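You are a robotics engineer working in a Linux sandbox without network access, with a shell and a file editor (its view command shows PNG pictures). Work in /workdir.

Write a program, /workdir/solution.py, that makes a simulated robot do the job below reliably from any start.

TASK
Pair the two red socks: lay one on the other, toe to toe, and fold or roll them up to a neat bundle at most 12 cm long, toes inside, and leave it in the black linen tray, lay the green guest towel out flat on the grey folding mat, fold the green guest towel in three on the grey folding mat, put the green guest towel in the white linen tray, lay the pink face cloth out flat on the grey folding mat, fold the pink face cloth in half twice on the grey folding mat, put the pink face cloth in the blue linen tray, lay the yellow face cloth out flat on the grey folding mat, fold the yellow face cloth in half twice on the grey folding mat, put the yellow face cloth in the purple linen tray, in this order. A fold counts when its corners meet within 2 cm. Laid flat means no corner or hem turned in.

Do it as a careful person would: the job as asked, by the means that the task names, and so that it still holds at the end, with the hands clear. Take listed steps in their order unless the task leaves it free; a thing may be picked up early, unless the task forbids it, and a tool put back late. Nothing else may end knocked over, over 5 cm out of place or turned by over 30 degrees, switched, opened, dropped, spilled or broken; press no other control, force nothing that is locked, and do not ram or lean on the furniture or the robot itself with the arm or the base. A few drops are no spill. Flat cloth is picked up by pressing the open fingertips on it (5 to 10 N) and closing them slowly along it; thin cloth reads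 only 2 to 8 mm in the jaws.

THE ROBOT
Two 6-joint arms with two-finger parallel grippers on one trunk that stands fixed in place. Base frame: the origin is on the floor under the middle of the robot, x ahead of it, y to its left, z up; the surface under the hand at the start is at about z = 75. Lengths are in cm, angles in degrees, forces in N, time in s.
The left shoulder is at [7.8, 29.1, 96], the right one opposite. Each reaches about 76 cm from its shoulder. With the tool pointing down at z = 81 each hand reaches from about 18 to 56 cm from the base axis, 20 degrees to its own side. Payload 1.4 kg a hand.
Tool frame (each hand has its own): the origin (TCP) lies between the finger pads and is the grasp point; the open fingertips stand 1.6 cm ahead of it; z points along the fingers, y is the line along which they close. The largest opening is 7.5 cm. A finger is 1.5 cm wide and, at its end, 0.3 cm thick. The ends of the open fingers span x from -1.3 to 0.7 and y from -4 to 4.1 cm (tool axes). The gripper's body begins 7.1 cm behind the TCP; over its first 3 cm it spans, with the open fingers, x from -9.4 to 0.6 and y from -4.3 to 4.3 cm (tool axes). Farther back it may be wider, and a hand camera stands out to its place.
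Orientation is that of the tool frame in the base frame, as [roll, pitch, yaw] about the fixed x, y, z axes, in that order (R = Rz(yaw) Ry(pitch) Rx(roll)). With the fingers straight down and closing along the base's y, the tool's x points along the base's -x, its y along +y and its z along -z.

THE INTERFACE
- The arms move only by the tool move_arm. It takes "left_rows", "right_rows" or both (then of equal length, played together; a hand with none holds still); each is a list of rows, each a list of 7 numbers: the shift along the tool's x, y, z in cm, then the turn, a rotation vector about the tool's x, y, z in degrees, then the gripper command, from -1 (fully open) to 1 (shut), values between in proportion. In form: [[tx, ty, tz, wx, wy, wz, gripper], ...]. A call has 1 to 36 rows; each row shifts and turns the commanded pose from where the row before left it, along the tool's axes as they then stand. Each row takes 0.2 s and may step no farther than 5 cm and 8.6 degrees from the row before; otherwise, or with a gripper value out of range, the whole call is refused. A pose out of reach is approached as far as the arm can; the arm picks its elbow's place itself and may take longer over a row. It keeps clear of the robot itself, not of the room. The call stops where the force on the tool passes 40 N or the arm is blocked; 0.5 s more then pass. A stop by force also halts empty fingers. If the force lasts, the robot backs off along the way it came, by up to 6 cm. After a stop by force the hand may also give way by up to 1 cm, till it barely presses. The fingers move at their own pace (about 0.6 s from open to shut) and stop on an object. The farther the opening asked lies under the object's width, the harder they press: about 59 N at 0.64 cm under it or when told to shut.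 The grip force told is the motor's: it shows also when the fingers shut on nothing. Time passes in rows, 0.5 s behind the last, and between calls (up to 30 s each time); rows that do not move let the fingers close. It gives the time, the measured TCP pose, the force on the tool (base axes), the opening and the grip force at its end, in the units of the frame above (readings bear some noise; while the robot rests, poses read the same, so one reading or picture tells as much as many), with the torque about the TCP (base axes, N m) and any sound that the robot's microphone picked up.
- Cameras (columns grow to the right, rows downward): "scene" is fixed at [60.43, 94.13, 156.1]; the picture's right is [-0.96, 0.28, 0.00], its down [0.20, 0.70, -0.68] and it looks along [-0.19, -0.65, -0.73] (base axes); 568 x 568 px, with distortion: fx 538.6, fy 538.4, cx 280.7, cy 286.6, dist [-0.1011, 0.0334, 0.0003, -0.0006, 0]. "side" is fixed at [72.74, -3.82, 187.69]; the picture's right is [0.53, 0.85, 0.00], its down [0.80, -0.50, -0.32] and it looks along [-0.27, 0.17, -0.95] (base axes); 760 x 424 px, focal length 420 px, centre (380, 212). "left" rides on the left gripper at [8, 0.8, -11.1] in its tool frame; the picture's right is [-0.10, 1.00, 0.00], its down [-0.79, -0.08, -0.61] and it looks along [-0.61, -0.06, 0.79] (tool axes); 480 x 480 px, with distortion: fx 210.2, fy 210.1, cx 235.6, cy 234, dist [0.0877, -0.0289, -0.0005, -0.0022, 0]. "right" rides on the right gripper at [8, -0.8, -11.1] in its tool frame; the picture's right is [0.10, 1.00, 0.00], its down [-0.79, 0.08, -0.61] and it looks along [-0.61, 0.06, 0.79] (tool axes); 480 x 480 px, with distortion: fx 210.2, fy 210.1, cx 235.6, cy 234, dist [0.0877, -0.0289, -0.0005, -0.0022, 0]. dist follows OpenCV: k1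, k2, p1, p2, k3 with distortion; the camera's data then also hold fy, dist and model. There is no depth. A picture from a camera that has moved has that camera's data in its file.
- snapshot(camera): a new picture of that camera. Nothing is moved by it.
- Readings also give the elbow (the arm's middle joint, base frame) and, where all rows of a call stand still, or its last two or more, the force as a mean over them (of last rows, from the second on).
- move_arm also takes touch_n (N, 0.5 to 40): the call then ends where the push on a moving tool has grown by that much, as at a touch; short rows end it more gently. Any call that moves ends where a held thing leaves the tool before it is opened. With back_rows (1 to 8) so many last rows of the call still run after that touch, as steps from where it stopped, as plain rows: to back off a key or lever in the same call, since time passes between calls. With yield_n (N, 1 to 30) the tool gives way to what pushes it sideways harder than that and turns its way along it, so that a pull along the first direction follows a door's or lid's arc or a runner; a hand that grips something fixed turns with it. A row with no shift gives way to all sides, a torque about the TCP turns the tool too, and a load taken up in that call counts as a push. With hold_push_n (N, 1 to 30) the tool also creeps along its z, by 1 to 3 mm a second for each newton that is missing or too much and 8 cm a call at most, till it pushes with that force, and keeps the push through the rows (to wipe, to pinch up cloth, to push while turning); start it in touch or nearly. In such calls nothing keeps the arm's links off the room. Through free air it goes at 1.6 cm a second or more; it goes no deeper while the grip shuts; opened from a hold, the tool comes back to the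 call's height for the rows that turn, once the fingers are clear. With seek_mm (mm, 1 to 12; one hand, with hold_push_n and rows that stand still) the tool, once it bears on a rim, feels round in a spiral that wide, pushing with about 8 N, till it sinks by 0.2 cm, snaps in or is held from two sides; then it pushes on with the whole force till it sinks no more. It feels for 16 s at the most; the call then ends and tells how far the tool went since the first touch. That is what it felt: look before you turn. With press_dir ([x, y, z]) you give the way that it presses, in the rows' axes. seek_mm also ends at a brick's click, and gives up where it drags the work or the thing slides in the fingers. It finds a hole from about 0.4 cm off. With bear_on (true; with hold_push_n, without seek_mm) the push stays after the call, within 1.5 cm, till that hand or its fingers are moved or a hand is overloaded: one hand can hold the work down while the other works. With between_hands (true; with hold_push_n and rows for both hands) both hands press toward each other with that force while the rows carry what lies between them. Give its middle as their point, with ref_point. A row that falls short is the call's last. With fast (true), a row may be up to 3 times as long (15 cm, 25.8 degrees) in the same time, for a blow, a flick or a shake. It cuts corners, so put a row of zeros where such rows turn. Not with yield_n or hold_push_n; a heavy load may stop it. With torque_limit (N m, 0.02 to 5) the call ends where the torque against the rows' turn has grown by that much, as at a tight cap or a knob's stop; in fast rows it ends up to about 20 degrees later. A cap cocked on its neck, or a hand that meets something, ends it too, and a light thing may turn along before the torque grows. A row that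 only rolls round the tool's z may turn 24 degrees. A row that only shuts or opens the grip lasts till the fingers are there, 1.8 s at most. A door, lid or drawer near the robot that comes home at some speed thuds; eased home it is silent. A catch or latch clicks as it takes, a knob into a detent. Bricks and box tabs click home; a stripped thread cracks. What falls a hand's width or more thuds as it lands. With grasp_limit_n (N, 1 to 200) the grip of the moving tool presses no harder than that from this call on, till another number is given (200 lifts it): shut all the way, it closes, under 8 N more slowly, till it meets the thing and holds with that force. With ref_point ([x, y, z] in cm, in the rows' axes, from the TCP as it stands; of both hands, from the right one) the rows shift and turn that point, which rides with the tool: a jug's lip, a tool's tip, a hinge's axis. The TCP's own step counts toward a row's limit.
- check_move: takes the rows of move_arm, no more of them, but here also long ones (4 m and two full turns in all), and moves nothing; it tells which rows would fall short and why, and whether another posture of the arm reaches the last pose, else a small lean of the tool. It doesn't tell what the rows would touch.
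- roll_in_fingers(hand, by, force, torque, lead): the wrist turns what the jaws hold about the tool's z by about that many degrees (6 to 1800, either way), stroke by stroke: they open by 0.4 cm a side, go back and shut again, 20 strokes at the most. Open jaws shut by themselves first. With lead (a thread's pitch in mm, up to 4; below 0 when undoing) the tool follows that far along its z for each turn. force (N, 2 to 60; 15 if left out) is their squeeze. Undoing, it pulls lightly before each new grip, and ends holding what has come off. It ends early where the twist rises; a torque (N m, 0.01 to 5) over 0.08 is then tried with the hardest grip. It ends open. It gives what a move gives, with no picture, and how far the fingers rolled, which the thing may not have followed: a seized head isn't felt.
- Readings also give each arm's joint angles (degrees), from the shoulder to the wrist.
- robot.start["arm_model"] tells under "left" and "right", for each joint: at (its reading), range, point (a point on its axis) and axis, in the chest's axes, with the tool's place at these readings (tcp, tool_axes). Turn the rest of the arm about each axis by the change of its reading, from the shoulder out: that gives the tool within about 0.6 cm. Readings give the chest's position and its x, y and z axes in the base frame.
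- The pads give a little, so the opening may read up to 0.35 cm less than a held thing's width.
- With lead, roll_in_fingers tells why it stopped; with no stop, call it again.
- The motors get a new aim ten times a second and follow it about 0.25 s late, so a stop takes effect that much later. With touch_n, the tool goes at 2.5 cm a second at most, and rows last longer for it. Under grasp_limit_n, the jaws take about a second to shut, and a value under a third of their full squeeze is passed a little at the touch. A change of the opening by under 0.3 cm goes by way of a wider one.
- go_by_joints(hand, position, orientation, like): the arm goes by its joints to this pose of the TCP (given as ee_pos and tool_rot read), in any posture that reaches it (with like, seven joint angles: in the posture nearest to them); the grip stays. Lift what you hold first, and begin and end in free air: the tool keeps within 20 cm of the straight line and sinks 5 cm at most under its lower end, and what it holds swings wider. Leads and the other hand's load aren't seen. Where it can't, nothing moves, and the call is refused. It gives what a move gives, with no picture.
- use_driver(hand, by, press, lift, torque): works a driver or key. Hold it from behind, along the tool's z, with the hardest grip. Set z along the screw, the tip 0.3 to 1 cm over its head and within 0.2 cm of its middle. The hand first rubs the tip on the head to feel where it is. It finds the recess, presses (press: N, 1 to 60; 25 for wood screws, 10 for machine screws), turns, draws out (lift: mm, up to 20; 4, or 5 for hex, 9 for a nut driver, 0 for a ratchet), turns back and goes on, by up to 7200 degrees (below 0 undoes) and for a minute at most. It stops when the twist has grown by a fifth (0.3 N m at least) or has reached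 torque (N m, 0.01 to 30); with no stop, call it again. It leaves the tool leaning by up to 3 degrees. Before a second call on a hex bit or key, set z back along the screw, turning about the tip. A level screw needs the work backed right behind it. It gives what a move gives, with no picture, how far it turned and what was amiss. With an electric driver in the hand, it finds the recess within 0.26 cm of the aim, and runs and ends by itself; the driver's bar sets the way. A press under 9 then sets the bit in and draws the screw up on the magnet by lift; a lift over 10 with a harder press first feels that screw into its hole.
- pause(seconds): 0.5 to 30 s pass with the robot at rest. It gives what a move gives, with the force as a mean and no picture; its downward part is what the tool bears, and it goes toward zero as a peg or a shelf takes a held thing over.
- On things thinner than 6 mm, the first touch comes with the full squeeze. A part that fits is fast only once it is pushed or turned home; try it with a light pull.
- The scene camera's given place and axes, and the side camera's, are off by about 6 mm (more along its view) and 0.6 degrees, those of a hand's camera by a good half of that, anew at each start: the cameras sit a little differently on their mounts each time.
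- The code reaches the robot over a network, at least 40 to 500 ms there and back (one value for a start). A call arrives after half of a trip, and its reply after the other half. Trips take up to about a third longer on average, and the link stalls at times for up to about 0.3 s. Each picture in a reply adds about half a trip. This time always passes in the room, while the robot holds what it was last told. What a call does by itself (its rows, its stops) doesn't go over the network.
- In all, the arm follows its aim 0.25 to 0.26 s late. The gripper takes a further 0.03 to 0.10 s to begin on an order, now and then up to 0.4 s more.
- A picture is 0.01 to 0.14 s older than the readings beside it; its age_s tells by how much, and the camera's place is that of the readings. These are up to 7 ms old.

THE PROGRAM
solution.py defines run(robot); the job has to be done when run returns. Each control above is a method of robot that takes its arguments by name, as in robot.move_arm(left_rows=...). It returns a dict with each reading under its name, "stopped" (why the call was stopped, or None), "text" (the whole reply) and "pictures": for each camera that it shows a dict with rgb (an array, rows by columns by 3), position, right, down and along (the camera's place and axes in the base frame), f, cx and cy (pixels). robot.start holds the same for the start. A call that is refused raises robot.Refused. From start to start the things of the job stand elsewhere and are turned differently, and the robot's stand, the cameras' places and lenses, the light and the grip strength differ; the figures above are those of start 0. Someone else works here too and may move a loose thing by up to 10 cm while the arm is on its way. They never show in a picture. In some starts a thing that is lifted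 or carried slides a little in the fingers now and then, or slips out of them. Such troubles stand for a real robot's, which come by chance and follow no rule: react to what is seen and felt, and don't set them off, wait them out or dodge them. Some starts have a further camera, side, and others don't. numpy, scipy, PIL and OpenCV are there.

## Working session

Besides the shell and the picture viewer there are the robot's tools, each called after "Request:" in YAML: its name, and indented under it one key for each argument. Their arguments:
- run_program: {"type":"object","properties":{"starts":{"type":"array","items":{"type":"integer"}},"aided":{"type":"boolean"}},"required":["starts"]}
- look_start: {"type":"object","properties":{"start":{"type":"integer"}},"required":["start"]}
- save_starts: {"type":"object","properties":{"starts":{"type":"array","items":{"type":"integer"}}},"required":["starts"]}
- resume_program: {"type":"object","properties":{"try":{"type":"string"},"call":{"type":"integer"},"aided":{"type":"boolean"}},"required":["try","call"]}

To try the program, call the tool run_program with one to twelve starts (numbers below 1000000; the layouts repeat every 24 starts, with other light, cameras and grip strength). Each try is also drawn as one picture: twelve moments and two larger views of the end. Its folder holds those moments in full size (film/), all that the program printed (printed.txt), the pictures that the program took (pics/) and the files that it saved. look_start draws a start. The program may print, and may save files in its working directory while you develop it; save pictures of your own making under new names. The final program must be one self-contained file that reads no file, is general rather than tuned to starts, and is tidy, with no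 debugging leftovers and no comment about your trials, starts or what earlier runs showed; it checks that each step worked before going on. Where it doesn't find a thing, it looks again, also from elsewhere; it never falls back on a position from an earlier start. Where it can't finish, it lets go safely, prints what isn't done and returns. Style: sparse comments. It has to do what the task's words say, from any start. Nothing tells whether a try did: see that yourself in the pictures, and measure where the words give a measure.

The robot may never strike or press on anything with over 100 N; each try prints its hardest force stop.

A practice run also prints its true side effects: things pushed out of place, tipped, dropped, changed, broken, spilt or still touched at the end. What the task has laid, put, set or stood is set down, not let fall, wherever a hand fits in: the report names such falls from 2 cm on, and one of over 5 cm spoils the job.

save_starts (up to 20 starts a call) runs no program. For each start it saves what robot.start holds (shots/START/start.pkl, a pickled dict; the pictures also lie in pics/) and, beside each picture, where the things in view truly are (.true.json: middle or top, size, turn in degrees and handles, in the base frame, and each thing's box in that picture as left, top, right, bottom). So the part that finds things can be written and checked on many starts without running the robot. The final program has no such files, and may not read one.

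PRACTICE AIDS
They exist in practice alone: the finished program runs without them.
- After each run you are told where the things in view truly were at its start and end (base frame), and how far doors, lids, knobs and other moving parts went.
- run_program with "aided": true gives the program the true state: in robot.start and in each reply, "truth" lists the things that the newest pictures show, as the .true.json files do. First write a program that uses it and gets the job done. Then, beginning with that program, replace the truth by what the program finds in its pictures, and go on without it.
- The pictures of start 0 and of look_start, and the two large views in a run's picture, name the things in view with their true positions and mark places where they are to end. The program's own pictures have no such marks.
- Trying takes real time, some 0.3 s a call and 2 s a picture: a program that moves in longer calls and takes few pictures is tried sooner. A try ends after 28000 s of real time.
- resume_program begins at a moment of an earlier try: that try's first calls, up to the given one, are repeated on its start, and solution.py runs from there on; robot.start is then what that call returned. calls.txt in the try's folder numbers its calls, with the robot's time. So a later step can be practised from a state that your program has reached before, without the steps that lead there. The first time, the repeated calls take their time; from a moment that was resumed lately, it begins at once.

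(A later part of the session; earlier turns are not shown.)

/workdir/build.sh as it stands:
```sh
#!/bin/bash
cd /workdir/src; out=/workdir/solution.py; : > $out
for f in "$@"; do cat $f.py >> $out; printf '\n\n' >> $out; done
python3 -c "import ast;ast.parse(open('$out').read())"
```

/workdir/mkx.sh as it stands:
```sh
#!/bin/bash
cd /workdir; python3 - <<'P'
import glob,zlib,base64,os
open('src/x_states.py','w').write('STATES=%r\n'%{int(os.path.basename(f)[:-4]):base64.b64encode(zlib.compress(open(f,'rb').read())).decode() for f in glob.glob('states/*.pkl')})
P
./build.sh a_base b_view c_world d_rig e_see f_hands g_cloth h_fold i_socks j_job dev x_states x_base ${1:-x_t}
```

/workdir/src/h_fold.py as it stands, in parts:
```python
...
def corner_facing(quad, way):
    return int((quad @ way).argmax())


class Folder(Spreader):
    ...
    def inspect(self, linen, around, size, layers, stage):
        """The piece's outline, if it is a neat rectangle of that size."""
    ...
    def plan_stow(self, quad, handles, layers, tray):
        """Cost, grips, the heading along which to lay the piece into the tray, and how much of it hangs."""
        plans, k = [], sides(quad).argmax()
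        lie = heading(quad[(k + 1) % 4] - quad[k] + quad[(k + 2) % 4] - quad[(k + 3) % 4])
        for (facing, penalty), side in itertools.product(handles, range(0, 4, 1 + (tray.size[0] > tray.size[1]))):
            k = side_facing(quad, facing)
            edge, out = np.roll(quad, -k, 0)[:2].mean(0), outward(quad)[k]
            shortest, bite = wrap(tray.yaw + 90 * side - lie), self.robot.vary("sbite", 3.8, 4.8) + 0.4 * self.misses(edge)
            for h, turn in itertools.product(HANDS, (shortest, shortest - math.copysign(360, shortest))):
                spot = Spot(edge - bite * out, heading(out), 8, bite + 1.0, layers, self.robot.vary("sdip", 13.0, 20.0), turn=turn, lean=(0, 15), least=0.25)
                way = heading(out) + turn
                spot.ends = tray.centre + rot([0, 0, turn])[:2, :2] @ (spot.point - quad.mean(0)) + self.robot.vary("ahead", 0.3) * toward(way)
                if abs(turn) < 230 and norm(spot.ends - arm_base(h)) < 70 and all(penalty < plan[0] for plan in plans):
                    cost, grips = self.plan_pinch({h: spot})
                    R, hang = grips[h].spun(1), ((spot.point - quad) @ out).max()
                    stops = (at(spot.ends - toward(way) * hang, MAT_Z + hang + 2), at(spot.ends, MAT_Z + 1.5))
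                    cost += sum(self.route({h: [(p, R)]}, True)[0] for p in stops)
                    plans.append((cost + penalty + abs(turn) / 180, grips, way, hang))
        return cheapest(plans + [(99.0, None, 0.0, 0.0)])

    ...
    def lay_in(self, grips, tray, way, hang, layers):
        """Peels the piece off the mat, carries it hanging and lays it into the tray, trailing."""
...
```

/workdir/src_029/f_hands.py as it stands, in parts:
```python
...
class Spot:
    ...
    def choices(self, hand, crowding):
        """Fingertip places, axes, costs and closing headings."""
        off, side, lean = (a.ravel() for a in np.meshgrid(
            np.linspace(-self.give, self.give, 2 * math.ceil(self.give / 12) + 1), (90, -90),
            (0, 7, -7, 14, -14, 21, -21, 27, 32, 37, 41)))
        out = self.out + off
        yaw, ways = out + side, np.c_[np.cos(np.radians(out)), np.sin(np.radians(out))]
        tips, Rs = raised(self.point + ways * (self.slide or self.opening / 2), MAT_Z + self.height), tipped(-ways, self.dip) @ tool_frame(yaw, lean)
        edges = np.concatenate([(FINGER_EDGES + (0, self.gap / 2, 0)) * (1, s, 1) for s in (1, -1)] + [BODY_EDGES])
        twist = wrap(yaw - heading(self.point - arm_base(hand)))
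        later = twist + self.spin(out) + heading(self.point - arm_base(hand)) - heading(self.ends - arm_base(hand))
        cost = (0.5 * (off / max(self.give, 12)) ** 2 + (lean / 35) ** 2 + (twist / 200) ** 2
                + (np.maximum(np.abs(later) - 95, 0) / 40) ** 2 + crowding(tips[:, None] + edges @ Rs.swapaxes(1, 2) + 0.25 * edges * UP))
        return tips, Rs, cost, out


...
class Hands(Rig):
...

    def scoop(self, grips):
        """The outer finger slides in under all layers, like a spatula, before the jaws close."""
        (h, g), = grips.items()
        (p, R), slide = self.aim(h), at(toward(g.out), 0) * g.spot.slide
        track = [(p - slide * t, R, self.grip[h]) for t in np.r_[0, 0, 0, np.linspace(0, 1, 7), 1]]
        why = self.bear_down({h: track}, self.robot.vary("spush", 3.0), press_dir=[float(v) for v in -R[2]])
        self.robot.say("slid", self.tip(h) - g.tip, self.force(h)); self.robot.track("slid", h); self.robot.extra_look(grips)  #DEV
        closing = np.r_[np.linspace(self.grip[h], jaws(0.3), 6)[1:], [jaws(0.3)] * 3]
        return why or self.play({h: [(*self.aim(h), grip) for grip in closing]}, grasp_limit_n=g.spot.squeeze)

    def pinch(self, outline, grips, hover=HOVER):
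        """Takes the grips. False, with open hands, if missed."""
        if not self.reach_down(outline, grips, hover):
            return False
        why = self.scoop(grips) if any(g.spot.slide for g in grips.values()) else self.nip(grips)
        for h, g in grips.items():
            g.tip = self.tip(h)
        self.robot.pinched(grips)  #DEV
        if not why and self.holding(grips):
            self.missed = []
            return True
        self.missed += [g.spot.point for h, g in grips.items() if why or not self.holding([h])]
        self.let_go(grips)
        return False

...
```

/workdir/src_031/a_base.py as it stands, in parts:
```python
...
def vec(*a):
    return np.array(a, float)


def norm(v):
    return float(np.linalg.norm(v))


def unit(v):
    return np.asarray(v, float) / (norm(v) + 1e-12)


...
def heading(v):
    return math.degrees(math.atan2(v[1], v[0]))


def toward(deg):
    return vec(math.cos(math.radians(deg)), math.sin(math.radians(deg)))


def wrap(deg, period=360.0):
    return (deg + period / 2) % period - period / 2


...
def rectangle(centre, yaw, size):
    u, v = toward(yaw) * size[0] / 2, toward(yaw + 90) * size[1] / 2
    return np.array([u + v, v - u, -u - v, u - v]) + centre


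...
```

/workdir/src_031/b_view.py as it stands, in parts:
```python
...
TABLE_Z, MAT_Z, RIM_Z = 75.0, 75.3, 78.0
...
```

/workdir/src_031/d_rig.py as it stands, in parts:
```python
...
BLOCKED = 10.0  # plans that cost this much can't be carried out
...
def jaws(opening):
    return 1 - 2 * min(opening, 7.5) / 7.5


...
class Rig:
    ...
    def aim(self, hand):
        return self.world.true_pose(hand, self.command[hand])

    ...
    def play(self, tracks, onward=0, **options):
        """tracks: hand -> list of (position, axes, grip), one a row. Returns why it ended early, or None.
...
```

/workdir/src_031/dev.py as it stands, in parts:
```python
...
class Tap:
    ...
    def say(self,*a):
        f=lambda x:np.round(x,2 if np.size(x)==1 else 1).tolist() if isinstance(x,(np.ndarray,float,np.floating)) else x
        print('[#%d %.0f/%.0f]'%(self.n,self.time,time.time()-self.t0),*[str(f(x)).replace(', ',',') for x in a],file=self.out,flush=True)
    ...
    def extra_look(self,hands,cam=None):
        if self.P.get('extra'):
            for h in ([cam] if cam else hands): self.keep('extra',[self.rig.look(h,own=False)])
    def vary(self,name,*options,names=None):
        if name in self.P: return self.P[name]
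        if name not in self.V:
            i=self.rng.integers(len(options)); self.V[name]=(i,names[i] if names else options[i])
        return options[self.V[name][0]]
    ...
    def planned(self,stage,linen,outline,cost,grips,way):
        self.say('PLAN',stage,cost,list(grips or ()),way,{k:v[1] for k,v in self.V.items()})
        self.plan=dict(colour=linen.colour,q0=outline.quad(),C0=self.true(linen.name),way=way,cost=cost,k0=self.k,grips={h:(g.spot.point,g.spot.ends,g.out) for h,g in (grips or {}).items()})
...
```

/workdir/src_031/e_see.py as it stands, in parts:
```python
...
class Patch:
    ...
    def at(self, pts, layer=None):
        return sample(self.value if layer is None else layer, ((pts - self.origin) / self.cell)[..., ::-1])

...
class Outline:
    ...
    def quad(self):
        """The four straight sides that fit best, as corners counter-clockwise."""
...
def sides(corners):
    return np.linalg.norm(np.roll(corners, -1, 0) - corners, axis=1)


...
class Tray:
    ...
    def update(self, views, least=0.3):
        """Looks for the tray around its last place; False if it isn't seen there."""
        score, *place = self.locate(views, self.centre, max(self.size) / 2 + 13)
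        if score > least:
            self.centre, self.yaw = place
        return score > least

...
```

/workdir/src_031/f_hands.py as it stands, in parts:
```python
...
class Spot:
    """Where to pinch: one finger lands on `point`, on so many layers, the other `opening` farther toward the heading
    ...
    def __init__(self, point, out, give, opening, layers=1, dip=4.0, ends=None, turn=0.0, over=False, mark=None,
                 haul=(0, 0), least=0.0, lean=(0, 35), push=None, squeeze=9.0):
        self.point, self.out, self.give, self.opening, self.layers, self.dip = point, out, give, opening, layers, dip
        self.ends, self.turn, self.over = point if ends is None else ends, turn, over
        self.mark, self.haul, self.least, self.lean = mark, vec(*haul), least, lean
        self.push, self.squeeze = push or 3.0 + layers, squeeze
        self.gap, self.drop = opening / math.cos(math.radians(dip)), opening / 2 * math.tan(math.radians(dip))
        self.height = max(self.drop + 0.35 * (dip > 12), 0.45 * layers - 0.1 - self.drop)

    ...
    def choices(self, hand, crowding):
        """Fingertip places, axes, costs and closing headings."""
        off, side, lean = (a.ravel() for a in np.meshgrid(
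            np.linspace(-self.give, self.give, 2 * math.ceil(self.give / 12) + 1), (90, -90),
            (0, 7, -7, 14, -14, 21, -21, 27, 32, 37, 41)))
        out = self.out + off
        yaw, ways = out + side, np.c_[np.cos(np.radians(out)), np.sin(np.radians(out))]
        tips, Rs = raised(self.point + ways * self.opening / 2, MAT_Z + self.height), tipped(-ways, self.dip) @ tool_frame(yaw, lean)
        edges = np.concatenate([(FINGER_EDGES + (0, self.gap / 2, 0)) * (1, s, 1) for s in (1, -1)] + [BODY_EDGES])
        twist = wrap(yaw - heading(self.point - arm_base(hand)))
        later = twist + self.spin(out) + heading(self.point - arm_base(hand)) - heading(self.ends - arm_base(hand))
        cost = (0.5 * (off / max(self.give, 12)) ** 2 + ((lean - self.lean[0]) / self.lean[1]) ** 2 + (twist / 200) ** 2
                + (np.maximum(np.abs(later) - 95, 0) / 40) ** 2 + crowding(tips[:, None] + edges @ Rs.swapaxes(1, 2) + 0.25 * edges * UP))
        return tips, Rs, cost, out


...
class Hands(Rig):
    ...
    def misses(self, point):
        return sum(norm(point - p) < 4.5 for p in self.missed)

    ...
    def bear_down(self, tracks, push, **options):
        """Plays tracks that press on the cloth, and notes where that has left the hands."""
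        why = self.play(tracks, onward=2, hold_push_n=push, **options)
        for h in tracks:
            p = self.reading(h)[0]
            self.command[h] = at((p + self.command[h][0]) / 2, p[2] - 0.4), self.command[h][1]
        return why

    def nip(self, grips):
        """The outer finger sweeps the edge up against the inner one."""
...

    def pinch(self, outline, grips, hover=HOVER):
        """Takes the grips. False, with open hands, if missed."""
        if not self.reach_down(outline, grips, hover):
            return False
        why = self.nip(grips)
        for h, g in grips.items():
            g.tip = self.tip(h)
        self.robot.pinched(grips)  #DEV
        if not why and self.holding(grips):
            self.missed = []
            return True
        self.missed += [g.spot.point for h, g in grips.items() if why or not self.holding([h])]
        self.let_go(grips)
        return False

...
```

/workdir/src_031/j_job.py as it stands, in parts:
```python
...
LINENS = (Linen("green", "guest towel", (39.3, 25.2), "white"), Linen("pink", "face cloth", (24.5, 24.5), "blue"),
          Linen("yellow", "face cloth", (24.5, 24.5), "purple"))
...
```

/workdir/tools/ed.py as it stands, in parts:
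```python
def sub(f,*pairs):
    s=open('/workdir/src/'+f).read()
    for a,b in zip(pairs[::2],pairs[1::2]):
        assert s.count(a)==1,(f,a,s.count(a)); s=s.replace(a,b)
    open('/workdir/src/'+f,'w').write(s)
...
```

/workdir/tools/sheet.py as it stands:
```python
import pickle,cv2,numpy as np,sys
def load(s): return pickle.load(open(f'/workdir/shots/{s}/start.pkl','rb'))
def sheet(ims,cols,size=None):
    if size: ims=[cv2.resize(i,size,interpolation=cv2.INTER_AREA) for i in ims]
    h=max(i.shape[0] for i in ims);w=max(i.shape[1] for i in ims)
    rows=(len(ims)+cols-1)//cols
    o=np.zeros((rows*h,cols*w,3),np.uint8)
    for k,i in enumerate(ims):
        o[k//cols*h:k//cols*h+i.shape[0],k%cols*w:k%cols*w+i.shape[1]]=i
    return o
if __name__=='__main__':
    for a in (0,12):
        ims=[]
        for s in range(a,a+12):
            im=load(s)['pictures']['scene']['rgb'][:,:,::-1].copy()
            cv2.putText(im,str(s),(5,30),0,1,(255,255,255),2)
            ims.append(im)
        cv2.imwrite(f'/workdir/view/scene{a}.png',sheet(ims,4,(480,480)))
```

```bash
cd /workdir; python3 - <<'E'
import sys; sys.path.insert(0,'tools')
from ed import *
sub('f_hands.py','push=None, squeeze=9.0):','push=None, squeeze=9.0, slide=0.0):',
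 'self.push, self.squeeze = push or 3.0 + layers, squeeze','self.push, self.squeeze, self.slide = push or 3.0 + layers, squeeze, slide',
 'ways * self.opening / 2, MAT_Z','ways * (self.slide or self.opening / 2), MAT_Z',
 '    def pinch(self, outline','''    def scoop(self, grips):
        """The outer finger slides in under all layers, like a spatula, before the jaws close."""
        (h, g), = grips.items()
        (p, R), slide = self.aim(h), at(toward(g.out), 0) * g.spot.slide
        track = [(p - slide * t, R, self.grip[h]) for t in np.r_[0, 0, 0, np.linspace(0, 1, 7), 1]]
        why = self.bear_down({h: track}, g.spot.push, press_dir=[float(v) for v in -R[2]])
        self.robot.track("slid", h); self.robot.extra_look(grips)  #DEV
        closing = np.r_[np.linspace(self.grip[h], jaws(0.3), 6)[1:], [jaws(0.3)] * 3]
        return why or self.play({h: [(*self.aim(h), grip) for grip in closing]}, grasp_limit_n=g.spot.squeeze)

    def pinch(self, outline''',
 'why = self.nip(grips)','why = self.scoop(grips) if any(g.spot.slide for g in grips.values()) else self.nip(grips)')
sub('h_fold.py','''            shortest, bite = wrap(tray.yaw + 90 * side - lie), self.robot.vary("sbite", 3.8, 4.8) + 0.4 * self.misses(edge)
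''','''            if out @ facing < 0.88:
                edge = quad[corner_facing(quad, facing)]
                out = unit(edge - quad.mean(0))
            edge = edge + self.robot.vary("aside", 0.0) * self.open_way  #DEV
            shortest, bite = wrap(tray.yaw + 90 * side - lie), self.robot.vary("sbite", 3.8, 4.8) + 0.4 * self.misses(edge)
''','''                way = heading(out) + turn
''','''                if self.robot.P.get("scoop"):  #DEV
                    dip = self.robot.P["scoop"]; opening = 6.0 * toward(dip)[0]  #DEV
                    spot = Spot(edge - bite * out, heading(out), 8, opening, layers, dip, turn=turn, slide=bite + 1 - opening / 2, push=self.robot.vary("spush", 4.0))  #DEV
                way = heading(out) + turn
''')
E
cat > src/x_t.py <<'E'
OPT={32:dict(by=90,sbite=4.3,sdip=18.0),33:dict(by=135,sbite=5.0,sdip=18.0),34:dict(by=270,sbite=4.0,scoop=40.0),35:dict(by=0,sbite=4.3,sdip=18.0)}
def trial(f,tap):
    run=int(os.getcwd().split('/')[-1][:3]); tap.use_oracle=30; tap.P.update(corners=0,extra=1,run=4.5,open=3.0,peek=1); tap.P.update(OPT[run]); L=f.L=LINENS[2]; P=tap.P; tap.cap=500
    tap.say('START',time.time()%10000,P); f.open_way=vec(0,0)
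    size=np.divide(L.size,2); o=f.inspect(L,rectangle(vec(29,-12),0,(13,13)),size,4,'again'); tap.plan['colour']='yellow'
    for _ in range(2):
        q=o.quad(); k=sides(q).argmax(); t=Tray('x',(16,16)); t.centre=q.mean(0); t.yaw=heading(q[(k+1)%4]-q[k])
        cost,grips,way,hang=f.plan_stow(q,[(toward(P['by']),0.0)],4,t); tap.planned('rehearse',L,o,cost,grips,toward(way))
        if cost>=BLOCKED: break
        if f.pinch(o,grips):
            tap.track('shut',*grips); tap.extra_look(grips); f.moved_tray=lambda *a:0.0
            f.lay_in(grips,t,way,hang,4)
        o=f.inspect(L,o.pts,size,4,'mat_quarter')
    tap.say('END',time.time()%10000)
E
./mkx.sh
```

```text
(no output)
```

Request:
resume_program:
  try: "024_start74"
  call: 118
  aided: true

```text
start 74: the program ran to its end; ended at 308 s after 28 calls; force stops 0; side effects: none; picture: runs/032_start74/film.png
truly, at the start (base frame, cm): linen sock top [67.1, 10.3, 75.4], turned 88.0 degrees; red sock middle [27.5, -12.9, 75.7], its own corners (two of the hem, then the upper outer ends) [[19.4, -25.0, 75.8], [33.5, -15.7, 75.8], [31.9, 1.7, 75.8], [26.3, 0.8, 76.0]], the middle of its top edge [26.2, -15.4, 75.4], 100% lying open; red sock middle [43.4, -18.3, 75.7], its own corners (two of the hem, then the upper outer ends) [[37.3, -31.5, 75.8], [49.8, -20.1, 75.8], [45.4, -3.2, 75.9], [40.0, -4.9, 76.0]], the middle of its top edge [42.5, -21.0, 75.4], 100% lying open; green guest towel middle [61.5, -11.6, 77.9], its own corners [[62.5, -4.4, 75.3], [69.8, -11.3, 75.8], [54.2, -22.8, 75.4], [65.0, -6.0, 80.0]], 21% lying open; grey folding mat top [34.0, -17.8, 75.3], turned 90.0 degrees; linen towel top [33.0, 13.7, 75.4], turned -90.0 degrees; pink face cloth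 middle [41.8, -49.9, 77.0], its own corners [[34.6, -44.4, 76.1], [39.0, -52.0, 75.3], [37.7, -60.7, 75.3], [37.8, -42.9, 76.4]], 30% lying open; linen pink top [26.0, 31.4, 75.4], turned -90.0 degrees; yellow face cloth middle [59.5, -39.8, 76.9], its own corners [[67.6, -33.7, 77.5], [67.4, -42.6, 76.5], [61.3, -52.6, 76.8], [58.9, -31.2, 75.3]], 32% lying open; linen yellow top [45.2, 31.9, 75.4], turned -87.0 degrees; white linen tray middle [33.0, 13.7, 76.5], turned -90.0 degrees; blue linen tray middle [26.0, 31.4, 76.5], turned -90.0 degrees; purple linen tray middle [45.2, 31.9, 76.5], turned -87.0 degrees
truly, at the end (base frame, cm): linen sock top [67.1, 10.3, 75.4], turned 88.0 degrees; red sock middle [68.2, 10.3, 76.9], its own corners (two of the hem, then the upper outer ends) [[70.8, 8.1, 77.5], [64.6, 14.7, 76.1], [69.5, 13.6, 75.6], [68.9, 8.0, 75.5]], the middle of its top edge [63.2, 8.4, 77.3], 43% lying open; red sock middle [68.4, 9.8, 76.9], its own corners (two of the hem, then the upper outer ends) [[70.0, 9.1, 76.5], [63.5, 14.0, 77.0], [68.3, 12.4, 75.6], [67.6, 7.2, 75.5]], the middle of its top edge [64.3, 8.2, 75.9], 33% lying open; green guest towel middle [61.5, -11.6, 77.9], its own corners [[62.5, -4.4, 75.3], [69.8, -11.3, 75.8], [54.2, -22.8, 75.4], [65.0, -6.0, 80.0]], 21% lying open; grey folding mat top [34.0, -17.8, 75.3], turned 90.0 degrees; linen towel top [33.0, 13.7, 75.4], turned -90.0 degrees; pink face cloth middle [41.5, -49.8, 77.0], its own corners [[34.6, -44.5, 76.1], [39.0, -52.0, 75.3], [37.8, -60.9, 75.2], [37.3, -42.1, 75.3]], 31% lying open; linen pink top [26.0, 31.4, 75.4], turned -90.0 degrees; yellow face cloth middle [30.3, -14.5, 76.5], its own corners [[24.7, -8.0, 76.6], [24.0, -10.4, 77.8], [24.4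, -10.8, 75.6], [24.2, -8.4, 76.4]], 28% lying open; linen yellow top [45.2, 31.9, 75.4], turned -87.0 degrees; address label middle [37.5, 48.0, 82.5], turned -90.0 degrees; label feeder middle [40.1, 48.0, 78.7], turned -90.0 degrees; blue linen tray middle [26.0, 31.4, 76.5], turned -90.0 degrees; red tape gun middle [35.4, 62.9, 77.9], turned 2.0 degrees; white linen tray middle [33.0, 13.7, 76.5], turned -90.0 degrees; purple linen tray middle [45.2, 31.9, 76.5], turned -87.0 degrees
truly, parts that move: brown carton right bottom flap turns from 90 (shut) to 0 (open) degrees: -0 at the start, -0 to -0 on the way, -0 at the end
```

Request:
resume_program:
  try: "024_start74"
  call: 118
  aided: true

```text
start 74: the program ran to its end; ended at 317 s after 28 calls; force stops 0; side effects: none; picture: runs/033_start74/film.png
truly, at the start (base frame, cm): linen sock top [67.1, 10.3, 75.4], turned 88.0 degrees; red sock middle [27.5, -12.9, 75.7], its own corners (two of the hem, then the upper outer ends) [[19.4, -25.0, 75.8], [33.5, -15.7, 75.8], [31.9, 1.7, 75.8], [26.3, 0.8, 76.0]], the middle of its top edge [26.2, -15.4, 75.4], 100% lying open; red sock middle [43.4, -18.3, 75.7], its own corners (two of the hem, then the upper outer ends) [[37.3, -31.5, 75.8], [49.8, -20.1, 75.8], [45.4, -3.2, 75.9], [40.0, -4.9, 76.0]], the middle of its top edge [42.5, -21.0, 75.4], 100% lying open; green guest towel middle [61.5, -11.6, 77.9], its own corners [[62.5, -4.4, 75.3], [69.8, -11.3, 75.8], [54.2, -22.8, 75.4], [65.0, -6.0, 80.0]], 21% lying open; grey folding mat top [34.0, -17.8, 75.3], turned 90.0 degrees; linen towel top [33.0, 13.7, 75.4], turned -90.0 degrees; pink face cloth middle [41.8, -49.9, 77.0], its own corners [[34.6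, -44.4, 76.1], [39.0, -52.0, 75.3], [37.7, -60.7, 75.3], [37.8, -42.9, 76.4]], 30% lying open; linen pink top [26.0, 31.4, 75.4], turned -90.0 degrees; yellow face cloth middle [59.5, -39.8, 76.9], its own corners [[67.6, -33.7, 77.5], [67.4, -42.6, 76.5], [61.3, -52.6, 76.8], [58.9, -31.2, 75.3]], 32% lying open; linen yellow top [45.2, 31.9, 75.4], turned -87.0 degrees; white linen tray middle [33.0, 13.7, 76.5], turned -90.0 degrees; blue linen tray middle [26.0, 31.4, 76.5], turned -90.0 degrees; purple linen tray middle [45.2, 31.9, 76.5], turned -87.0 degrees
truly, at the end (base frame, cm): linen sock top [67.1, 10.3, 75.4], turned 88.0 degrees; red sock middle [68.2, 10.3, 76.9], its own corners (two of the hem, then the upper outer ends) [[70.8, 8.1, 77.5], [64.6, 14.7, 76.1], [69.5, 13.6, 75.6], [68.9, 8.0, 75.5]], the middle of its top edge [63.2, 8.4, 77.3], 43% lying open; red sock middle [68.4, 9.8, 76.9], its own corners (two of the hem, then the upper outer ends) [[70.0, 9.1, 76.5], [63.5, 14.0, 77.0], [68.3, 12.4, 75.6], [67.6, 7.2, 75.5]], the middle of its top edge [64.3, 8.2, 75.9], 33% lying open; green guest towel middle [61.5, -11.6, 77.9], its own corners [[62.5, -4.4, 75.3], [69.8, -11.3, 75.8], [54.2, -22.8, 75.4], [65.0, -6.0, 80.0]], 21% lying open; grey folding mat top [34.0, -17.8, 75.3], turned 90.0 degrees; linen towel top [33.0, 13.7, 75.4], turned -90.0 degrees; pink face cloth middle [41.5, -49.8, 77.0], its own corners [[34.6, -44.5, 76.1], [39.0, -52.0, 75.3], [37.8, -60.9, 75.2], [37.3, -42.1, 75.3]], 31% lying open; linen pink top [26.0, 31.4, 75.4], turned -90.0 degrees; yellow face cloth middle [30.8, -13.1, 76.5], its own corners [[27.2, -5.9, 76.6], [26.5, -7.3, 78.0], [25.4, -8.3, 75.6], [26.0, -6.2, 76.7]], 29% lying open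; linen yellow top [45.2, 31.9, 75.4], turned -87.0 degrees; address label middle [37.5, 48.0, 82.5], turned -90.0 degrees; label feeder middle [40.1, 48.0, 78.7], turned -90.0 degrees; blue linen tray middle [26.0, 31.4, 76.5], turned -90.0 degrees; red tape gun middle [35.4, 62.9, 77.9], turned 2.0 degrees; brown carton right bottom flap middle [25.8, 79.5, 75.4], turned to -0.0 degrees (shut 90.0, open 0.0); purple linen tray middle [45.2, 31.9, 76.5], turned -87.0 degrees
truly, parts that move: brown carton right bottom flap turns from 90 (shut) to 0 (open) degrees: -0 at the start, -0 to -0 on the way, -0 at the end
```

```bash
cd /workdir; for r in runs/03[2-9]_*; do echo == $r; grep "START\|END\|NOTE\|TRACK\|ABORT\|shut\|PLAN" $r/say.txt | cut -c1-250; done
```

```text
== runs/032_start74
[#0 267/0] START 6932.7 {'corners': 0,'extra': 1,'run': 4.5,'open': 3.0,'peek': 1,'by': 90,'sbite': 4.3,'sdip': 18.0}
[#2 268/3] NOTE again True [13.0,11.9,12.2,13.3] misfit 0.71 off 1.0 err None 0.27 79.9 [[23.7,-5.2,76.9],[23.8,-6.5,78.1],[22.5,-7.1,75.6],[22.9,-5.7,76.9]]
[#2 268/3] PLAN rehearse 0.06 ['right'] [0.1,1.0] {'aside': 0.0,'ahead': 0.3}
[#6 277/27] shut [29.0,-9.8,76.3] [1.6,3.2,7.9] 1.98 6.2
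[#6 277/27] TRACK shut spread 4.3 [[-5.1,2.8,2.9],[-5.1,1.4,3.3],[-6.2,2.8,-0.6],[-5.4,3.4,1.9]]
[#9 278/35] TRACK peek spread 4.5 [[-5.1,3.2,1.8],[-5.8,0.5,2.5],[-5.6,3.7,-0.7],[-5.3,3.6,1.4]]
[#10 280/42] TRACK hang spread 4.6 [[-5.0,3.5,1.5],[-5.8,1.0,2.2],[-5.4,3.8,-1.4],[-5.4,3.6,1.0]]
[#11 284/54] TRACK laid spread 4.2 [[-5.2,3.0,1.6],[-5.7,0.7,2.6],[-6.0,1.3,-1.5],[-5.4,2.9,0.6]]
[#15 288/70] NOTE mat_quarter True [13.9,11.8,12.1,12.9] misfit 0.73 off 1.7 err 2.28 0.29 79.3 [[23.9,-6.6,76.9],[23.3,-8.5,78.1],[23.3,-8.8,75.6],[23.3,-7.0,76.6]]
[#15 288/71] PLAN rehearse 0.06 ['right'] [0.0,1.0] {'aside': 0.0,'ahead': 0.3}
[#19 297/104] shut [29.5,-11.3,76.4] [1.2,2.5,7.8] 1.79 5.9
[#19 297/104] TRACK shut spread 3.5 [[-5.2,3.7,2.2],[-5.9,1.8,2.4],[-6.3,2.2,-0.8],[-5.5,3.7,1.1]]
[#22 298/113] TRACK peek spread 4.1 [[-4.8,3.9,1.4],[-6.4,0.8,2.0],[-5.9,3.5,-1.1],[-5.1,4.2,1.0]]
[#23 300/119] TRACK hang spread 3.7 [[-4.8,3.9,1.2],[-6.3,1.4,1.6],[-5.9,3.4,-1.5],[-5.4,4.0,0.7]]
[#24 303/130] TRACK laid spread 4.0 [[-5.3,2.8,1.6],[-6.2,0.5,2.0],[-6.1,0.4,-1.5],[-5.8,2.8,0.1]]
[#28 308/144] NOTE mat_quarter True [12.9,14.4,11.9,12.1] misfit 0.87 off 2.11 err 2.82 0.28 79.4 [[23.5,-8.2,76.6],[22.8,-10.6,77.8],[23.2,-11.0,75.6],[23.0,-8.6,76.4]]
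[#28 308/144] END 7077.17
== runs/033_start74
[#0 267/0] START 7128.07 {'corners': 0,'extra': 1,'run': 4.5,'open': 3.0,'peek': 1,'by': 135,'sbite': 5.0,'sdip': 18.0}
[#2 268/3] NOTE again True [13.0,11.9,12.2,13.2] misfit 0.73 off 0.99 err None 0.27 79.9 [[23.7,-5.2,76.9],[23.8,-6.5,78.1],[22.5,-7.1,75.6],[22.9,-5.7,76.9]]
[#2 268/3] PLAN rehearse 1.04 ['left'] [-0.6,0.8] {'aside': 0.0,'ahead': 0.3}
[#6 280/32] shut [26.8,-10.2,76.4] [0.1,2.5,7.2] 1.42 6.7
[#6 280/32] TRACK shut spread 3.9 [[-0.0,1.5,0.7],[-0.2,0.9,3.1],[-1.4,-0.2,-0.4],[-0.7,0.8,1.0]]
[#9 281/41] TRACK peek spread 3.8 [[-0.1,1.2,0.7],[-0.6,0.8,3.0],[-1.7,-0.4,-0.4],[-0.9,0.6,1.1]]
[#10 284/53] TRACK hang spread 3.8 [[-0.4,1.3,0.5],[-1.2,1.2,2.8],[-1.8,-0.4,-0.6],[-1.2,0.8,0.8]]
[#11 288/66] TRACK laid spread 4.9 [[0.2,1.4,0.6],[-0.4,1.1,2.9],[-2.4,1.6,-1.5],[-0.7,0.8,0.9]]
[#15 294/85] NOTE mat_quarter True [13.6,11.7,11.8,13.2] misfit 1.01 off 1.38 err 2.36 0.28 78.8 [[25.1,-5.5,76.6],[24.8,-6.8,78.2],[23.7,-7.4,75.6],[24.1,-5.9,76.7]]
[#15 294/85] PLAN rehearse 0.7 ['right'] [-0.6,0.8] {'aside': 0.0,'ahead': 0.3}
[#19 306/124] shut [26.7,-9.7,76.4] [0.6,1.2,7.7] 1.67 6.2
[#19 306/124] TRACK shut spread 4.0 [[0.4,1.1,0.6],[0.1,0.4,3.1],[-1.2,-0.4,-0.6],[-0.5,0.6,0.9]]
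[#22 307/133] TRACK peek spread 3.9 [[0.4,1.1,0.6],[-0.1,0.6,3.0],[-1.2,-0.4,-0.6],[-0.5,0.6,0.9]]
[#23 309/140] TRACK hang spread 3.9 [[0.3,1.2,0.7],[-0.3,0.7,3.1],[-1.3,-0.3,-0.5],[-0.6,0.7,1.0]]
[#24 313/154] TRACK laid spread 4.4 [[0.5,0.9,0.6],[-0.0,0.4,3.0],[-1.1,-0.4,-1.2],[-0.4,0.4,0.9]]
[#28 317/174] NOTE mat_quarter True [13.6,12.0,12.1,13.2] misfit 1.05 off 1.31 err 3.0 0.29 78.2 [[26.0,-6.2,76.6],[25.3,-7.6,78.0],[24.2,-8.6,75.6],[24.8,-6.5,76.7]]
[#28 317/174] END 7301.72
```

```bash
cd /workdir; sed -i 's/35:dict(by=0,sbite=4.3,sdip=18.0)/35:dict(by=270,sbite=4.5,sdip=18.0)/' src/x_t.py; ./mkx.sh; cat > /tmp/rel.py <<'E'
import json,glob,sys,numpy as np
np.set_printoptions(precision=1,suppress=True,linewidth=240,floatmode='fixed',sign=' ')
for p in sys.argv[1:]:
  for f in sorted(glob.glob('/workdir/runs/%s*/res.jsonl'%p)):
    print(f.split('/')[-2])
    for l in open(f):
        r=json.loads(l)
        if r['what']=='pinch': print('   gap',r['gap'])
        if r.get('C'):
            C=np.array(r['C'])[[2,3,0,1]]; print('   %12s'%r.get('tag',r['what']),(C[1]-C[0]),(C[2]-C[0]),(C[3]-C[0]),'' if r['what']=='track' else 'spread %.2f'%np.linalg.norm(C[:,None,:2]-C[:,:2],axis=-1).max())
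E
python3 /tmp/rel.py 032 033
```

```text
032_start74
          again [ 0.4  1.4  1.3] [ 1.2  1.9  1.3] [ 1.3  0.6  2.5] spread 2.25
   gap 1.98
           shut [ 0.8  0.6  2.5] [ 1.1  0.0  3.5] [ 1.1 -1.4  3.9] 
           peek [ 0.3 -0.1  2.1] [ 0.5 -0.5  2.5] [-0.2 -3.2  3.2] 
           hang [ 0.0 -0.2  2.4] [ 0.4 -0.3  2.9] [-0.4 -2.8  3.6] 
           laid [ 0.6  1.6  2.1] [ 0.8  1.7  3.1] [ 0.3 -0.6  4.1] 
    mat_quarter [ 0.0  1.8  1.0] [ 0.6  2.2  1.3] [ 0.0  0.3  2.5] spread 2.28
   gap 1.79
           shut [ 0.8  1.5  1.9] [ 1.1  1.5  3.0] [ 0.4 -0.4  3.2] 
           peek [ 0.8  0.7  2.1] [ 1.1  0.4  2.5] [-0.5 -2.7  3.1] 
           hang [ 0.5  0.6  2.2] [ 1.1  0.5  2.7] [-0.4 -2.0  3.1] 
           laid [ 0.3  2.4  1.6] [ 0.8  2.4  3.1] [-0.1  0.1  3.5] 
    mat_quarter [-0.2  2.4  0.8] [ 0.3  2.8  1.0] [-0.4  0.4  2.2] spread 2.82
033_start74
          again [ 0.4  1.4  1.3] [ 1.2  1.9  1.3] [ 1.3  0.6  2.5] spread 2.25
   gap 1.42
           shut [ 0.7  1.0  1.4] [ 1.4  1.7  1.1] [ 1.2  1.1  3.5] 
           peek [ 0.8  1.0  1.5] [ 1.6  1.6  1.1] [ 1.1  1.2  3.4] 
           hang [ 0.6  1.2  1.4] [ 1.4  1.7  1.1] [ 0.6  1.6  3.4] 
           laid [ 1.7 -0.8  2.4] [ 2.6 -0.2  2.1] [ 2.0 -0.5  4.4] 
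    mat_quarter [ 0.4  1.5  1.1] [ 1.4  1.9  1.0] [ 1.1  0.6  2.6] spread 2.36
   gap 1.67
           shut [ 0.7  1.0  1.5] [ 1.6  1.5  1.2] [ 1.3  0.8  3.7] 
           peek [ 0.7  1.0  1.5] [ 1.6  1.5  1.2] [ 1.1  1.0  3.6] 
           hang [ 0.7  1.0  1.5] [ 1.6  1.5  1.2] [ 1.0  1.0  3.6] 
           laid [ 0.7  0.8  2.1] [ 1.6  1.3  1.8] [ 1.1  0.8  4.2] 
    mat_quarter [ 0.6  2.1  1.1] [ 1.8  2.4  1.0] [ 1.1  1.0  2.4] spread 3.00
```

Request:
resume_program:
  try: "024_start74"
  call: 118
  aided: true

```text
start 74: the program ran to its end; ended at 315 s after 32 calls; force stops 0; side effects: none; picture: runs/034_start74/film.png
truly, at the start (base frame, cm): linen sock top [67.1, 10.3, 75.4], turned 88.0 degrees; red sock middle [27.5, -12.9, 75.7], its own corners (two of the hem, then the upper outer ends) [[19.4, -25.0, 75.8], [33.5, -15.7, 75.8], [31.9, 1.7, 75.8], [26.3, 0.8, 76.0]], the middle of its top edge [26.2, -15.4, 75.4], 100% lying open; red sock middle [43.4, -18.3, 75.7], its own corners (two of the hem, then the upper outer ends) [[37.3, -31.5, 75.8], [49.8, -20.1, 75.8], [45.4, -3.2, 75.9], [40.0, -4.9, 76.0]], the middle of its top edge [42.5, -21.0, 75.4], 100% lying open; green guest towel middle [61.5, -11.6, 77.9], its own corners [[62.5, -4.4, 75.3], [69.8, -11.3, 75.8], [54.2, -22.8, 75.4], [65.0, -6.0, 80.0]], 21% lying open; grey folding mat top [34.0, -17.8, 75.3], turned 90.0 degrees; linen towel top [33.0, 13.7, 75.4], turned -90.0 degrees; pink face cloth middle [41.8, -49.9, 77.0], its own corners [[34.6, -44.4, 76.1], [39.0, -52.0, 75.3], [37.7, -60.7, 75.3], [37.8, -42.9, 76.4]], 30% lying open; linen pink top [26.0, 31.4, 75.4], turned -90.0 degrees; yellow face cloth middle [59.5, -39.8, 76.9], its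 own corners [[67.6, -33.7, 77.5], [67.4, -42.6, 76.5], [61.3, -52.6, 76.8], [58.9, -31.2, 75.3]], 32% lying open; linen yellow top [45.2, 31.9, 75.4], turned -87.0 degrees; white linen tray middle [33.0, 13.7, 76.5], turned -90.0 degrees; blue linen tray middle [26.0, 31.4, 76.5], turned -90.0 degrees; purple linen tray middle [45.2, 31.9, 76.5], turned -87.0 degrees
truly, at the end (base frame, cm): linen sock top [67.1, 10.3, 75.4], turned 88.0 degrees; red sock middle [68.2, 10.3, 76.9], its own corners (two of the hem, then the upper outer ends) [[70.8, 8.1, 77.5], [64.6, 14.7, 76.1], [69.5, 13.6, 75.6], [68.9, 8.0, 75.5]], the middle of its top edge [63.2, 8.4, 77.3], 43% lying open; red sock middle [68.4, 9.8, 76.9], its own corners (two of the hem, then the upper outer ends) [[70.0, 9.1, 76.5], [63.5, 14.0, 77.0], [68.3, 12.4, 75.6], [67.6, 7.2, 75.5]], the middle of its top edge [64.3, 8.2, 75.9], 33% lying open; green guest towel middle [61.5, -11.6, 77.9], its own corners [[62.5, -4.4, 75.3], [69.8, -11.3, 75.8], [54.2, -22.8, 75.4], [65.0, -6.0, 80.0]], 21% lying open; grey folding mat top [34.0, -17.8, 75.3], turned 90.0 degrees; linen towel top [33.0, 13.7, 75.4], turned -90.0 degrees; pink face cloth middle [41.5, -49.8, 77.0], its own corners [[34.6, -44.5, 76.1], [39.0, -52.0, 75.3], [37.8, -60.9, 75.2], [37.3, -42.1, 75.3]], 31% lying open; linen pink top [26.0, 31.4, 75.4], turned -90.0 degrees; yellow face cloth middle [29.8, -9.8, 76.7], its own corners [[25.1, -3.7, 77.0], [25.0, -5.4, 78.0], [24.3, -2.4, 75.6], [24.3, -4.1, 76.7]], 27% lying open; linen yellow top [45.2, 31.9, 75.4], turned -87.0 degrees; address label middle [37.5, 48.0, 82.5], turned -90.0 degrees; label feeder middle [40.1, 48.0, 78.7], turned -90.0 degrees; blue linen tray middle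 [26.0, 31.4, 76.5], turned -90.0 degrees; red tape gun middle [35.4, 62.9, 77.9], turned 2.0 degrees; white linen tray middle [33.0, 13.7, 76.5], turned -90.0 degrees; purple linen tray middle [45.2, 31.9, 76.5], turned -87.0 degrees
```

Request:
resume_program:
  try: "024_start74"
  call: 118
  aided: true

```text
start 74: the program ran to its end; ended at 310 s after 28 calls; force stops 0; side effects: none; picture: runs/035_start74/film.png
truly, at the start (base frame, cm): linen sock top [67.1, 10.3, 75.4], turned 88.0 degrees; red sock middle [27.5, -12.9, 75.7], its own corners (two of the hem, then the upper outer ends) [[19.4, -25.0, 75.8], [33.5, -15.7, 75.8], [31.9, 1.7, 75.8], [26.3, 0.8, 76.0]], the middle of its top edge [26.2, -15.4, 75.4], 100% lying open; red sock middle [43.4, -18.3, 75.7], its own corners (two of the hem, then the upper outer ends) [[37.3, -31.5, 75.8], [49.8, -20.1, 75.8], [45.4, -3.2, 75.9], [40.0, -4.9, 76.0]], the middle of its top edge [42.5, -21.0, 75.4], 100% lying open; green guest towel middle [61.5, -11.6, 77.9], its own corners [[62.5, -4.4, 75.3], [69.8, -11.3, 75.8], [54.2, -22.8, 75.4], [65.0, -6.0, 80.0]], 21% lying open; grey folding mat top [34.0, -17.8, 75.3], turned 90.0 degrees; linen towel top [33.0, 13.7, 75.4], turned -90.0 degrees; pink face cloth middle [41.8, -49.9, 77.0], its own corners [[34.6, -44.4, 76.1], [39.0, -52.0, 75.3], [37.7, -60.7, 75.3], [37.8, -42.9, 76.4]], 30% lying open; linen pink top [26.0, 31.4, 75.4], turned -90.0 degrees; yellow face cloth middle [59.5, -39.8, 76.9], its own corners [[67.6, -33.7, 77.5], [67.4, -42.6, 76.5], [61.3, -52.6, 76.8], [58.9, -31.2, 75.3]], 32% lying open; linen yellow top [45.2, 31.9, 75.4], turned -87.0 degrees; white linen tray middle [33.0, 13.7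, 76.5], turned -90.0 degrees; blue linen tray middle [26.0, 31.4, 76.5], turned -90.0 degrees; purple linen tray middle [45.2, 31.9, 76.5], turned -87.0 degrees
truly, at the end (base frame, cm): linen sock top [67.1, 10.3, 75.4], turned 88.0 degrees; red sock middle [68.2, 10.3, 76.9], its own corners (two of the hem, then the upper outer ends) [[70.8, 8.1, 77.5], [64.6, 14.7, 76.1], [69.5, 13.6, 75.6], [68.9, 8.0, 75.5]], the middle of its top edge [63.2, 8.4, 77.3], 43% lying open; red sock middle [68.4, 9.8, 76.9], its own corners (two of the hem, then the upper outer ends) [[70.0, 9.1, 76.5], [63.5, 14.0, 77.0], [68.3, 12.4, 75.6], [67.6, 7.2, 75.5]], the middle of its top edge [64.3, 8.2, 75.9], 33% lying open; green guest towel middle [61.5, -11.6, 77.9], its own corners [[62.5, -4.4, 75.3], [69.8, -11.3, 75.8], [54.2, -22.8, 75.4], [65.0, -6.0, 80.0]], 21% lying open; grey folding mat top [34.0, -17.8, 75.3], turned 90.0 degrees; linen towel top [33.0, 13.7, 75.4], turned -90.0 degrees; pink face cloth middle [41.5, -49.8, 77.0], its own corners [[34.6, -44.5, 76.1], [39.0, -52.0, 75.3], [37.8, -60.9, 75.2], [37.3, -42.1, 75.3]], 31% lying open; linen pink top [26.0, 31.4, 75.4], turned -90.0 degrees; yellow face cloth middle [30.3, -8.6, 76.6], its own corners [[27.1, -2.2, 76.9], [26.1, -4.2, 78.0], [25.0, -0.8, 75.6], [25.3, -1.9, 77.0]], 28% lying open; linen yellow top [45.2, 31.9, 75.4], turned -87.0 degrees; address label middle [37.5, 48.0, 82.5], turned -90.0 degrees; label feeder middle [40.1, 48.0, 78.7], turned -90.0 degrees; blue linen tray middle [26.0, 31.4, 76.5], turned -90.0 degrees; red tape gun middle [35.4, 62.9, 77.9], turned 2.0 degrees; white linen tray middle [33.0, 13.7, 76.5], turned -90.0 degrees; purple linen tray middle [45.2, 31.9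, 76.5], turned -87.0 degrees
```

```bash
cd /workdir; python3 /tmp/rel.py 034 035; grep -h "NOTE\|ABORT\|!" runs/03[45]_*/say.txt | cut -c1-130; python3 tools/vs.py 6 300 'runs/03[45]_*/v/*[ake].pkl'
```

```text
034_start74
          again [ 0.4  1.4  1.3] [ 1.2  1.9  1.3] [ 1.3  0.6  2.5] spread 2.25
           slid [ 0.4  1.4  1.3] [ 1.2  1.9  1.3] [ 1.3  0.6  2.5] 
   gap 1.24
           shut [ 0.4  1.4  1.4] [ 1.3  1.9  1.3] [ 1.3  0.3  2.5] 
           peek [ 0.2  1.7  0.5] [ 0.8  1.7  1.0] [ 1.0  1.4  2.7] 
           hang [-0.1  2.0  2.5] [ 0.3  2.2  3.5] [ 0.5  3.5  5.8] 
           laid [ 0.0 -0.4  1.3] [ 1.0 -0.2  1.5] [ 0.9 -2.0  2.4] 
    mat_quarter [ 0.0 -0.3  1.2] [ 0.9  0.0  1.5] [ 0.8 -1.6  2.4] spread 1.79
           slid [ 0.0 -0.3  1.2] [ 0.9 -0.1  1.5] [ 0.8 -1.6  2.4] 
   gap 1.48
           shut [ 0.0 -0.4  1.2] [ 0.9 -0.1  1.5] [ 0.8 -1.7  2.5] 
           peek [-0.2 -0.3  0.8] [ 0.7  0.0  1.1] [ 0.9 -1.2  1.9] 
           hang [ 0.0  0.6  2.9] [ 0.5  0.7  3.9] [ 0.4  2.2  6.5] 
           laid [ 0.0 -1.7  1.2] [ 0.8 -1.2  1.5] [ 0.8 -3.0  2.4] 
    mat_quarter [ 0.0 -1.7  1.1] [ 0.8 -1.3  1.4] [ 0.7 -3.0  2.4] spread 3.08
035_start74
          again [ 0.4  1.4  1.3] [ 1.2  1.9  1.3] [ 1.3  0.6  2.5] spread 2.25
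   gap 2.56
           shut [ 0.5  1.5  1.3] [ 1.3  2.0  1.3] [ 1.3  0.6  2.4] 
           peek [ 0.4  1.5  1.3] [ 1.2  2.0  1.3] [ 1.1  0.9  2.4] 
           hang [ 1.3  2.2  0.0] [ 2.6  2.0  0.4] [ 2.1  2.8  2.9] 
           laid [ 0.9  0.8  1.0] [ 2.6  0.9  1.7] [ 1.8 -1.1  2.7] 
    mat_quarter [ 0.9  0.8  0.9] [ 2.6  1.1  1.6] [ 1.7 -1.0  2.8] spread 2.82
   gap 2.24
           shut [ 0.9  1.0  1.5] [ 2.8  1.2  2.2] [ 1.9 -1.0  3.3] 
           peek [ 0.6  0.8  1.8] [ 2.7  1.4  2.3] [ 1.8  0.0  3.1] 
           hang [ 0.9  2.2  1.7] [ 2.1  3.9  3.1] [ 1.5  4.9  5.9] 
           laid [ 0.4 -1.1  1.4] [ 2.1 -1.5  1.3] [ 1.1 -3.7  2.4] 
    mat_quarter [ 0.3 -1.1  1.4] [ 2.1 -1.4  1.3] [ 1.1 -3.4  2.4] spread 3.57
[#2 268/3] NOTE again True [13.0,11.9,12.2,13.3] misfit 0.72 off 1.01 err None 0.27 79.9 [[23.7,-5.2,76.9],[23.8,-6.5,78.1],[22.5,
[#17 292/100] NOTE mat_quarter True [12.1,11.8,11.7,13.4] misfit 0.78 off 1.2 err 1.79 0.27 79.0 [[23.7,-4.5,77.1],[23.6,-6.1,78.0
[#32 315/182] NOTE mat_quarter True [12.6,11.9,11.9,13.3] misfit 1.29 off 1.01 err 3.08 0.27 79.2 [[24.0,-3.9,77.0],[23.9,-5.6,78.
[#2 268/3] NOTE again True [13.0,11.9,12.2,13.2] misfit 0.73 off 0.99 err None 0.27 79.9 [[23.7,-5.2,76.9],[23.8,-6.5,78.1],[22.5,
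[#15 289/82] NOTE mat_quarter True [13.0,11.7,11.9,14.4] misfit 1.47 off 2.1 err 2.82 0.28 79.2 [[25.2,-3.2,77.2],[24.3,-5.3,78.4]
[#28 310/166] NOTE mat_quarter False [12.6,12.1,12.2,14.6] misfit 2.56 off 2.32 err 3.57 0.28 78.6 [[25.9,-2.4,76.9],[24.9,-4.4,78Traceback (most recent call last):
  File "/workdir/tools/vs.py", line 42, in <module>
    cv2.imwrite('/workdir/view/a.png',sheet([pic(f,int(sys.argv[2]),float(os.environ.get('TOP',0))) for f in fs],int(sys.argv[1]))); print(len(fs))
                                      ~~~~~^^^^^^^^^^^^^^^^^^^^^^^^^^^^^^^^^^^^^^^^^^^^^^^^^^^^^^^^^^^^^^^^^^^^^^^^^^^^^^^^^^^^^^^
  File "/workdir/tools/sheet.py", line 5, in sheet
    h=max(i.shape[0] for i in ims);w=max(i.shape[1] for i in ims)
ValueError: max() iterable argument is empty
```

```bash
cd /workdir; ls runs/034_*/v; python3 tools/vs.py 5 380 'runs/034_start74/v/*'; cat runs/034_*/say.txt | cut -c1-170 | grep -v "TRACK\|NOTE"
```

```text
001_yellow.pkl
002_close.pkl
003_extra.pkl
004_extra.pkl
005_peek.pkl
006_extra.pkl
007_yellow.pkl
008_close.pkl
009_extra.pkl
010_extra.pkl
011_peek.pkl
012_extra.pkl
013_yellow.pkl
[#0 267/0] START 7788.83 {'corners': 0,'extra': 1,'run': 4.5,'open': 3.0,'peek': 1,'by': 270,'sbite': 4.0,'scoop': 40.0}
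[#2 268/4] PLAN rehearse 0.19 ['right'] [-0.0,-1.0] {'aside': 0.0,'sdip': 13.0,'spush': 4.0,'ahead': 0.3}
[#4 271/9] close right [0.0,0.0] 0.0 yaw/lean 0.09 40.0
[#5 272/12] down [28.5,-16.9,77.8] [-0.9,-2.9,6.5]
[#8 281/46] shut [28.5,-14.2,77.8] [0.1,-0.2,0.1] 1.24 7.9
[#13 287/85] in [-0.0,0.3,0.6] [-0.6,1.4,1.5] 1.24
[#17 292/100] PLAN rehearse 0.09 ['right'] [-0.0,-1.0] {'aside': 0.0,'sdip': 13.0,'spush': 4.0,'ahead': 0.3}
[#19 294/105] close right [0.0,0.0] 0.0 yaw/lean -1.55 40.0
[#20 296/108] down [28.8,-15.4,77.7] [-0.6,-3.0,5.8]
[#23 304/138] shut [28.9,-12.8,77.4] [0.1,-0.8,0.9] 1.48 7.3
[#28 310/165] in [0.1,0.3,0.5] [-0.8,0.0,1.3] 1.49
[#32 315/182] END 7971.11Traceback (most recent call last):
  File "/workdir/tools/vs.py", line 42, in <module>
    cv2.imwrite('/workdir/view/a.png',sheet([pic(f,int(sys.argv[2]),float(os.environ.get('TOP',0))) for f in fs],int(sys.argv[1]))); print(len(fs))
                                      ~~~~~^^^^^^^^^^^^^^^^^^^^^^^^^^^^^^^^^^^^^^^^^^^^^^^^^^^^^^^^^^^^^^^^^^^^^^^^^^^^^^^^^^^^^^^
  File "/workdir/tools/sheet.py", line 5, in sheet
    h=max(i.shape[0] for i in ims);w=max(i.shape[1] for i in ims)
ValueError: max() iterable argument is empty
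```

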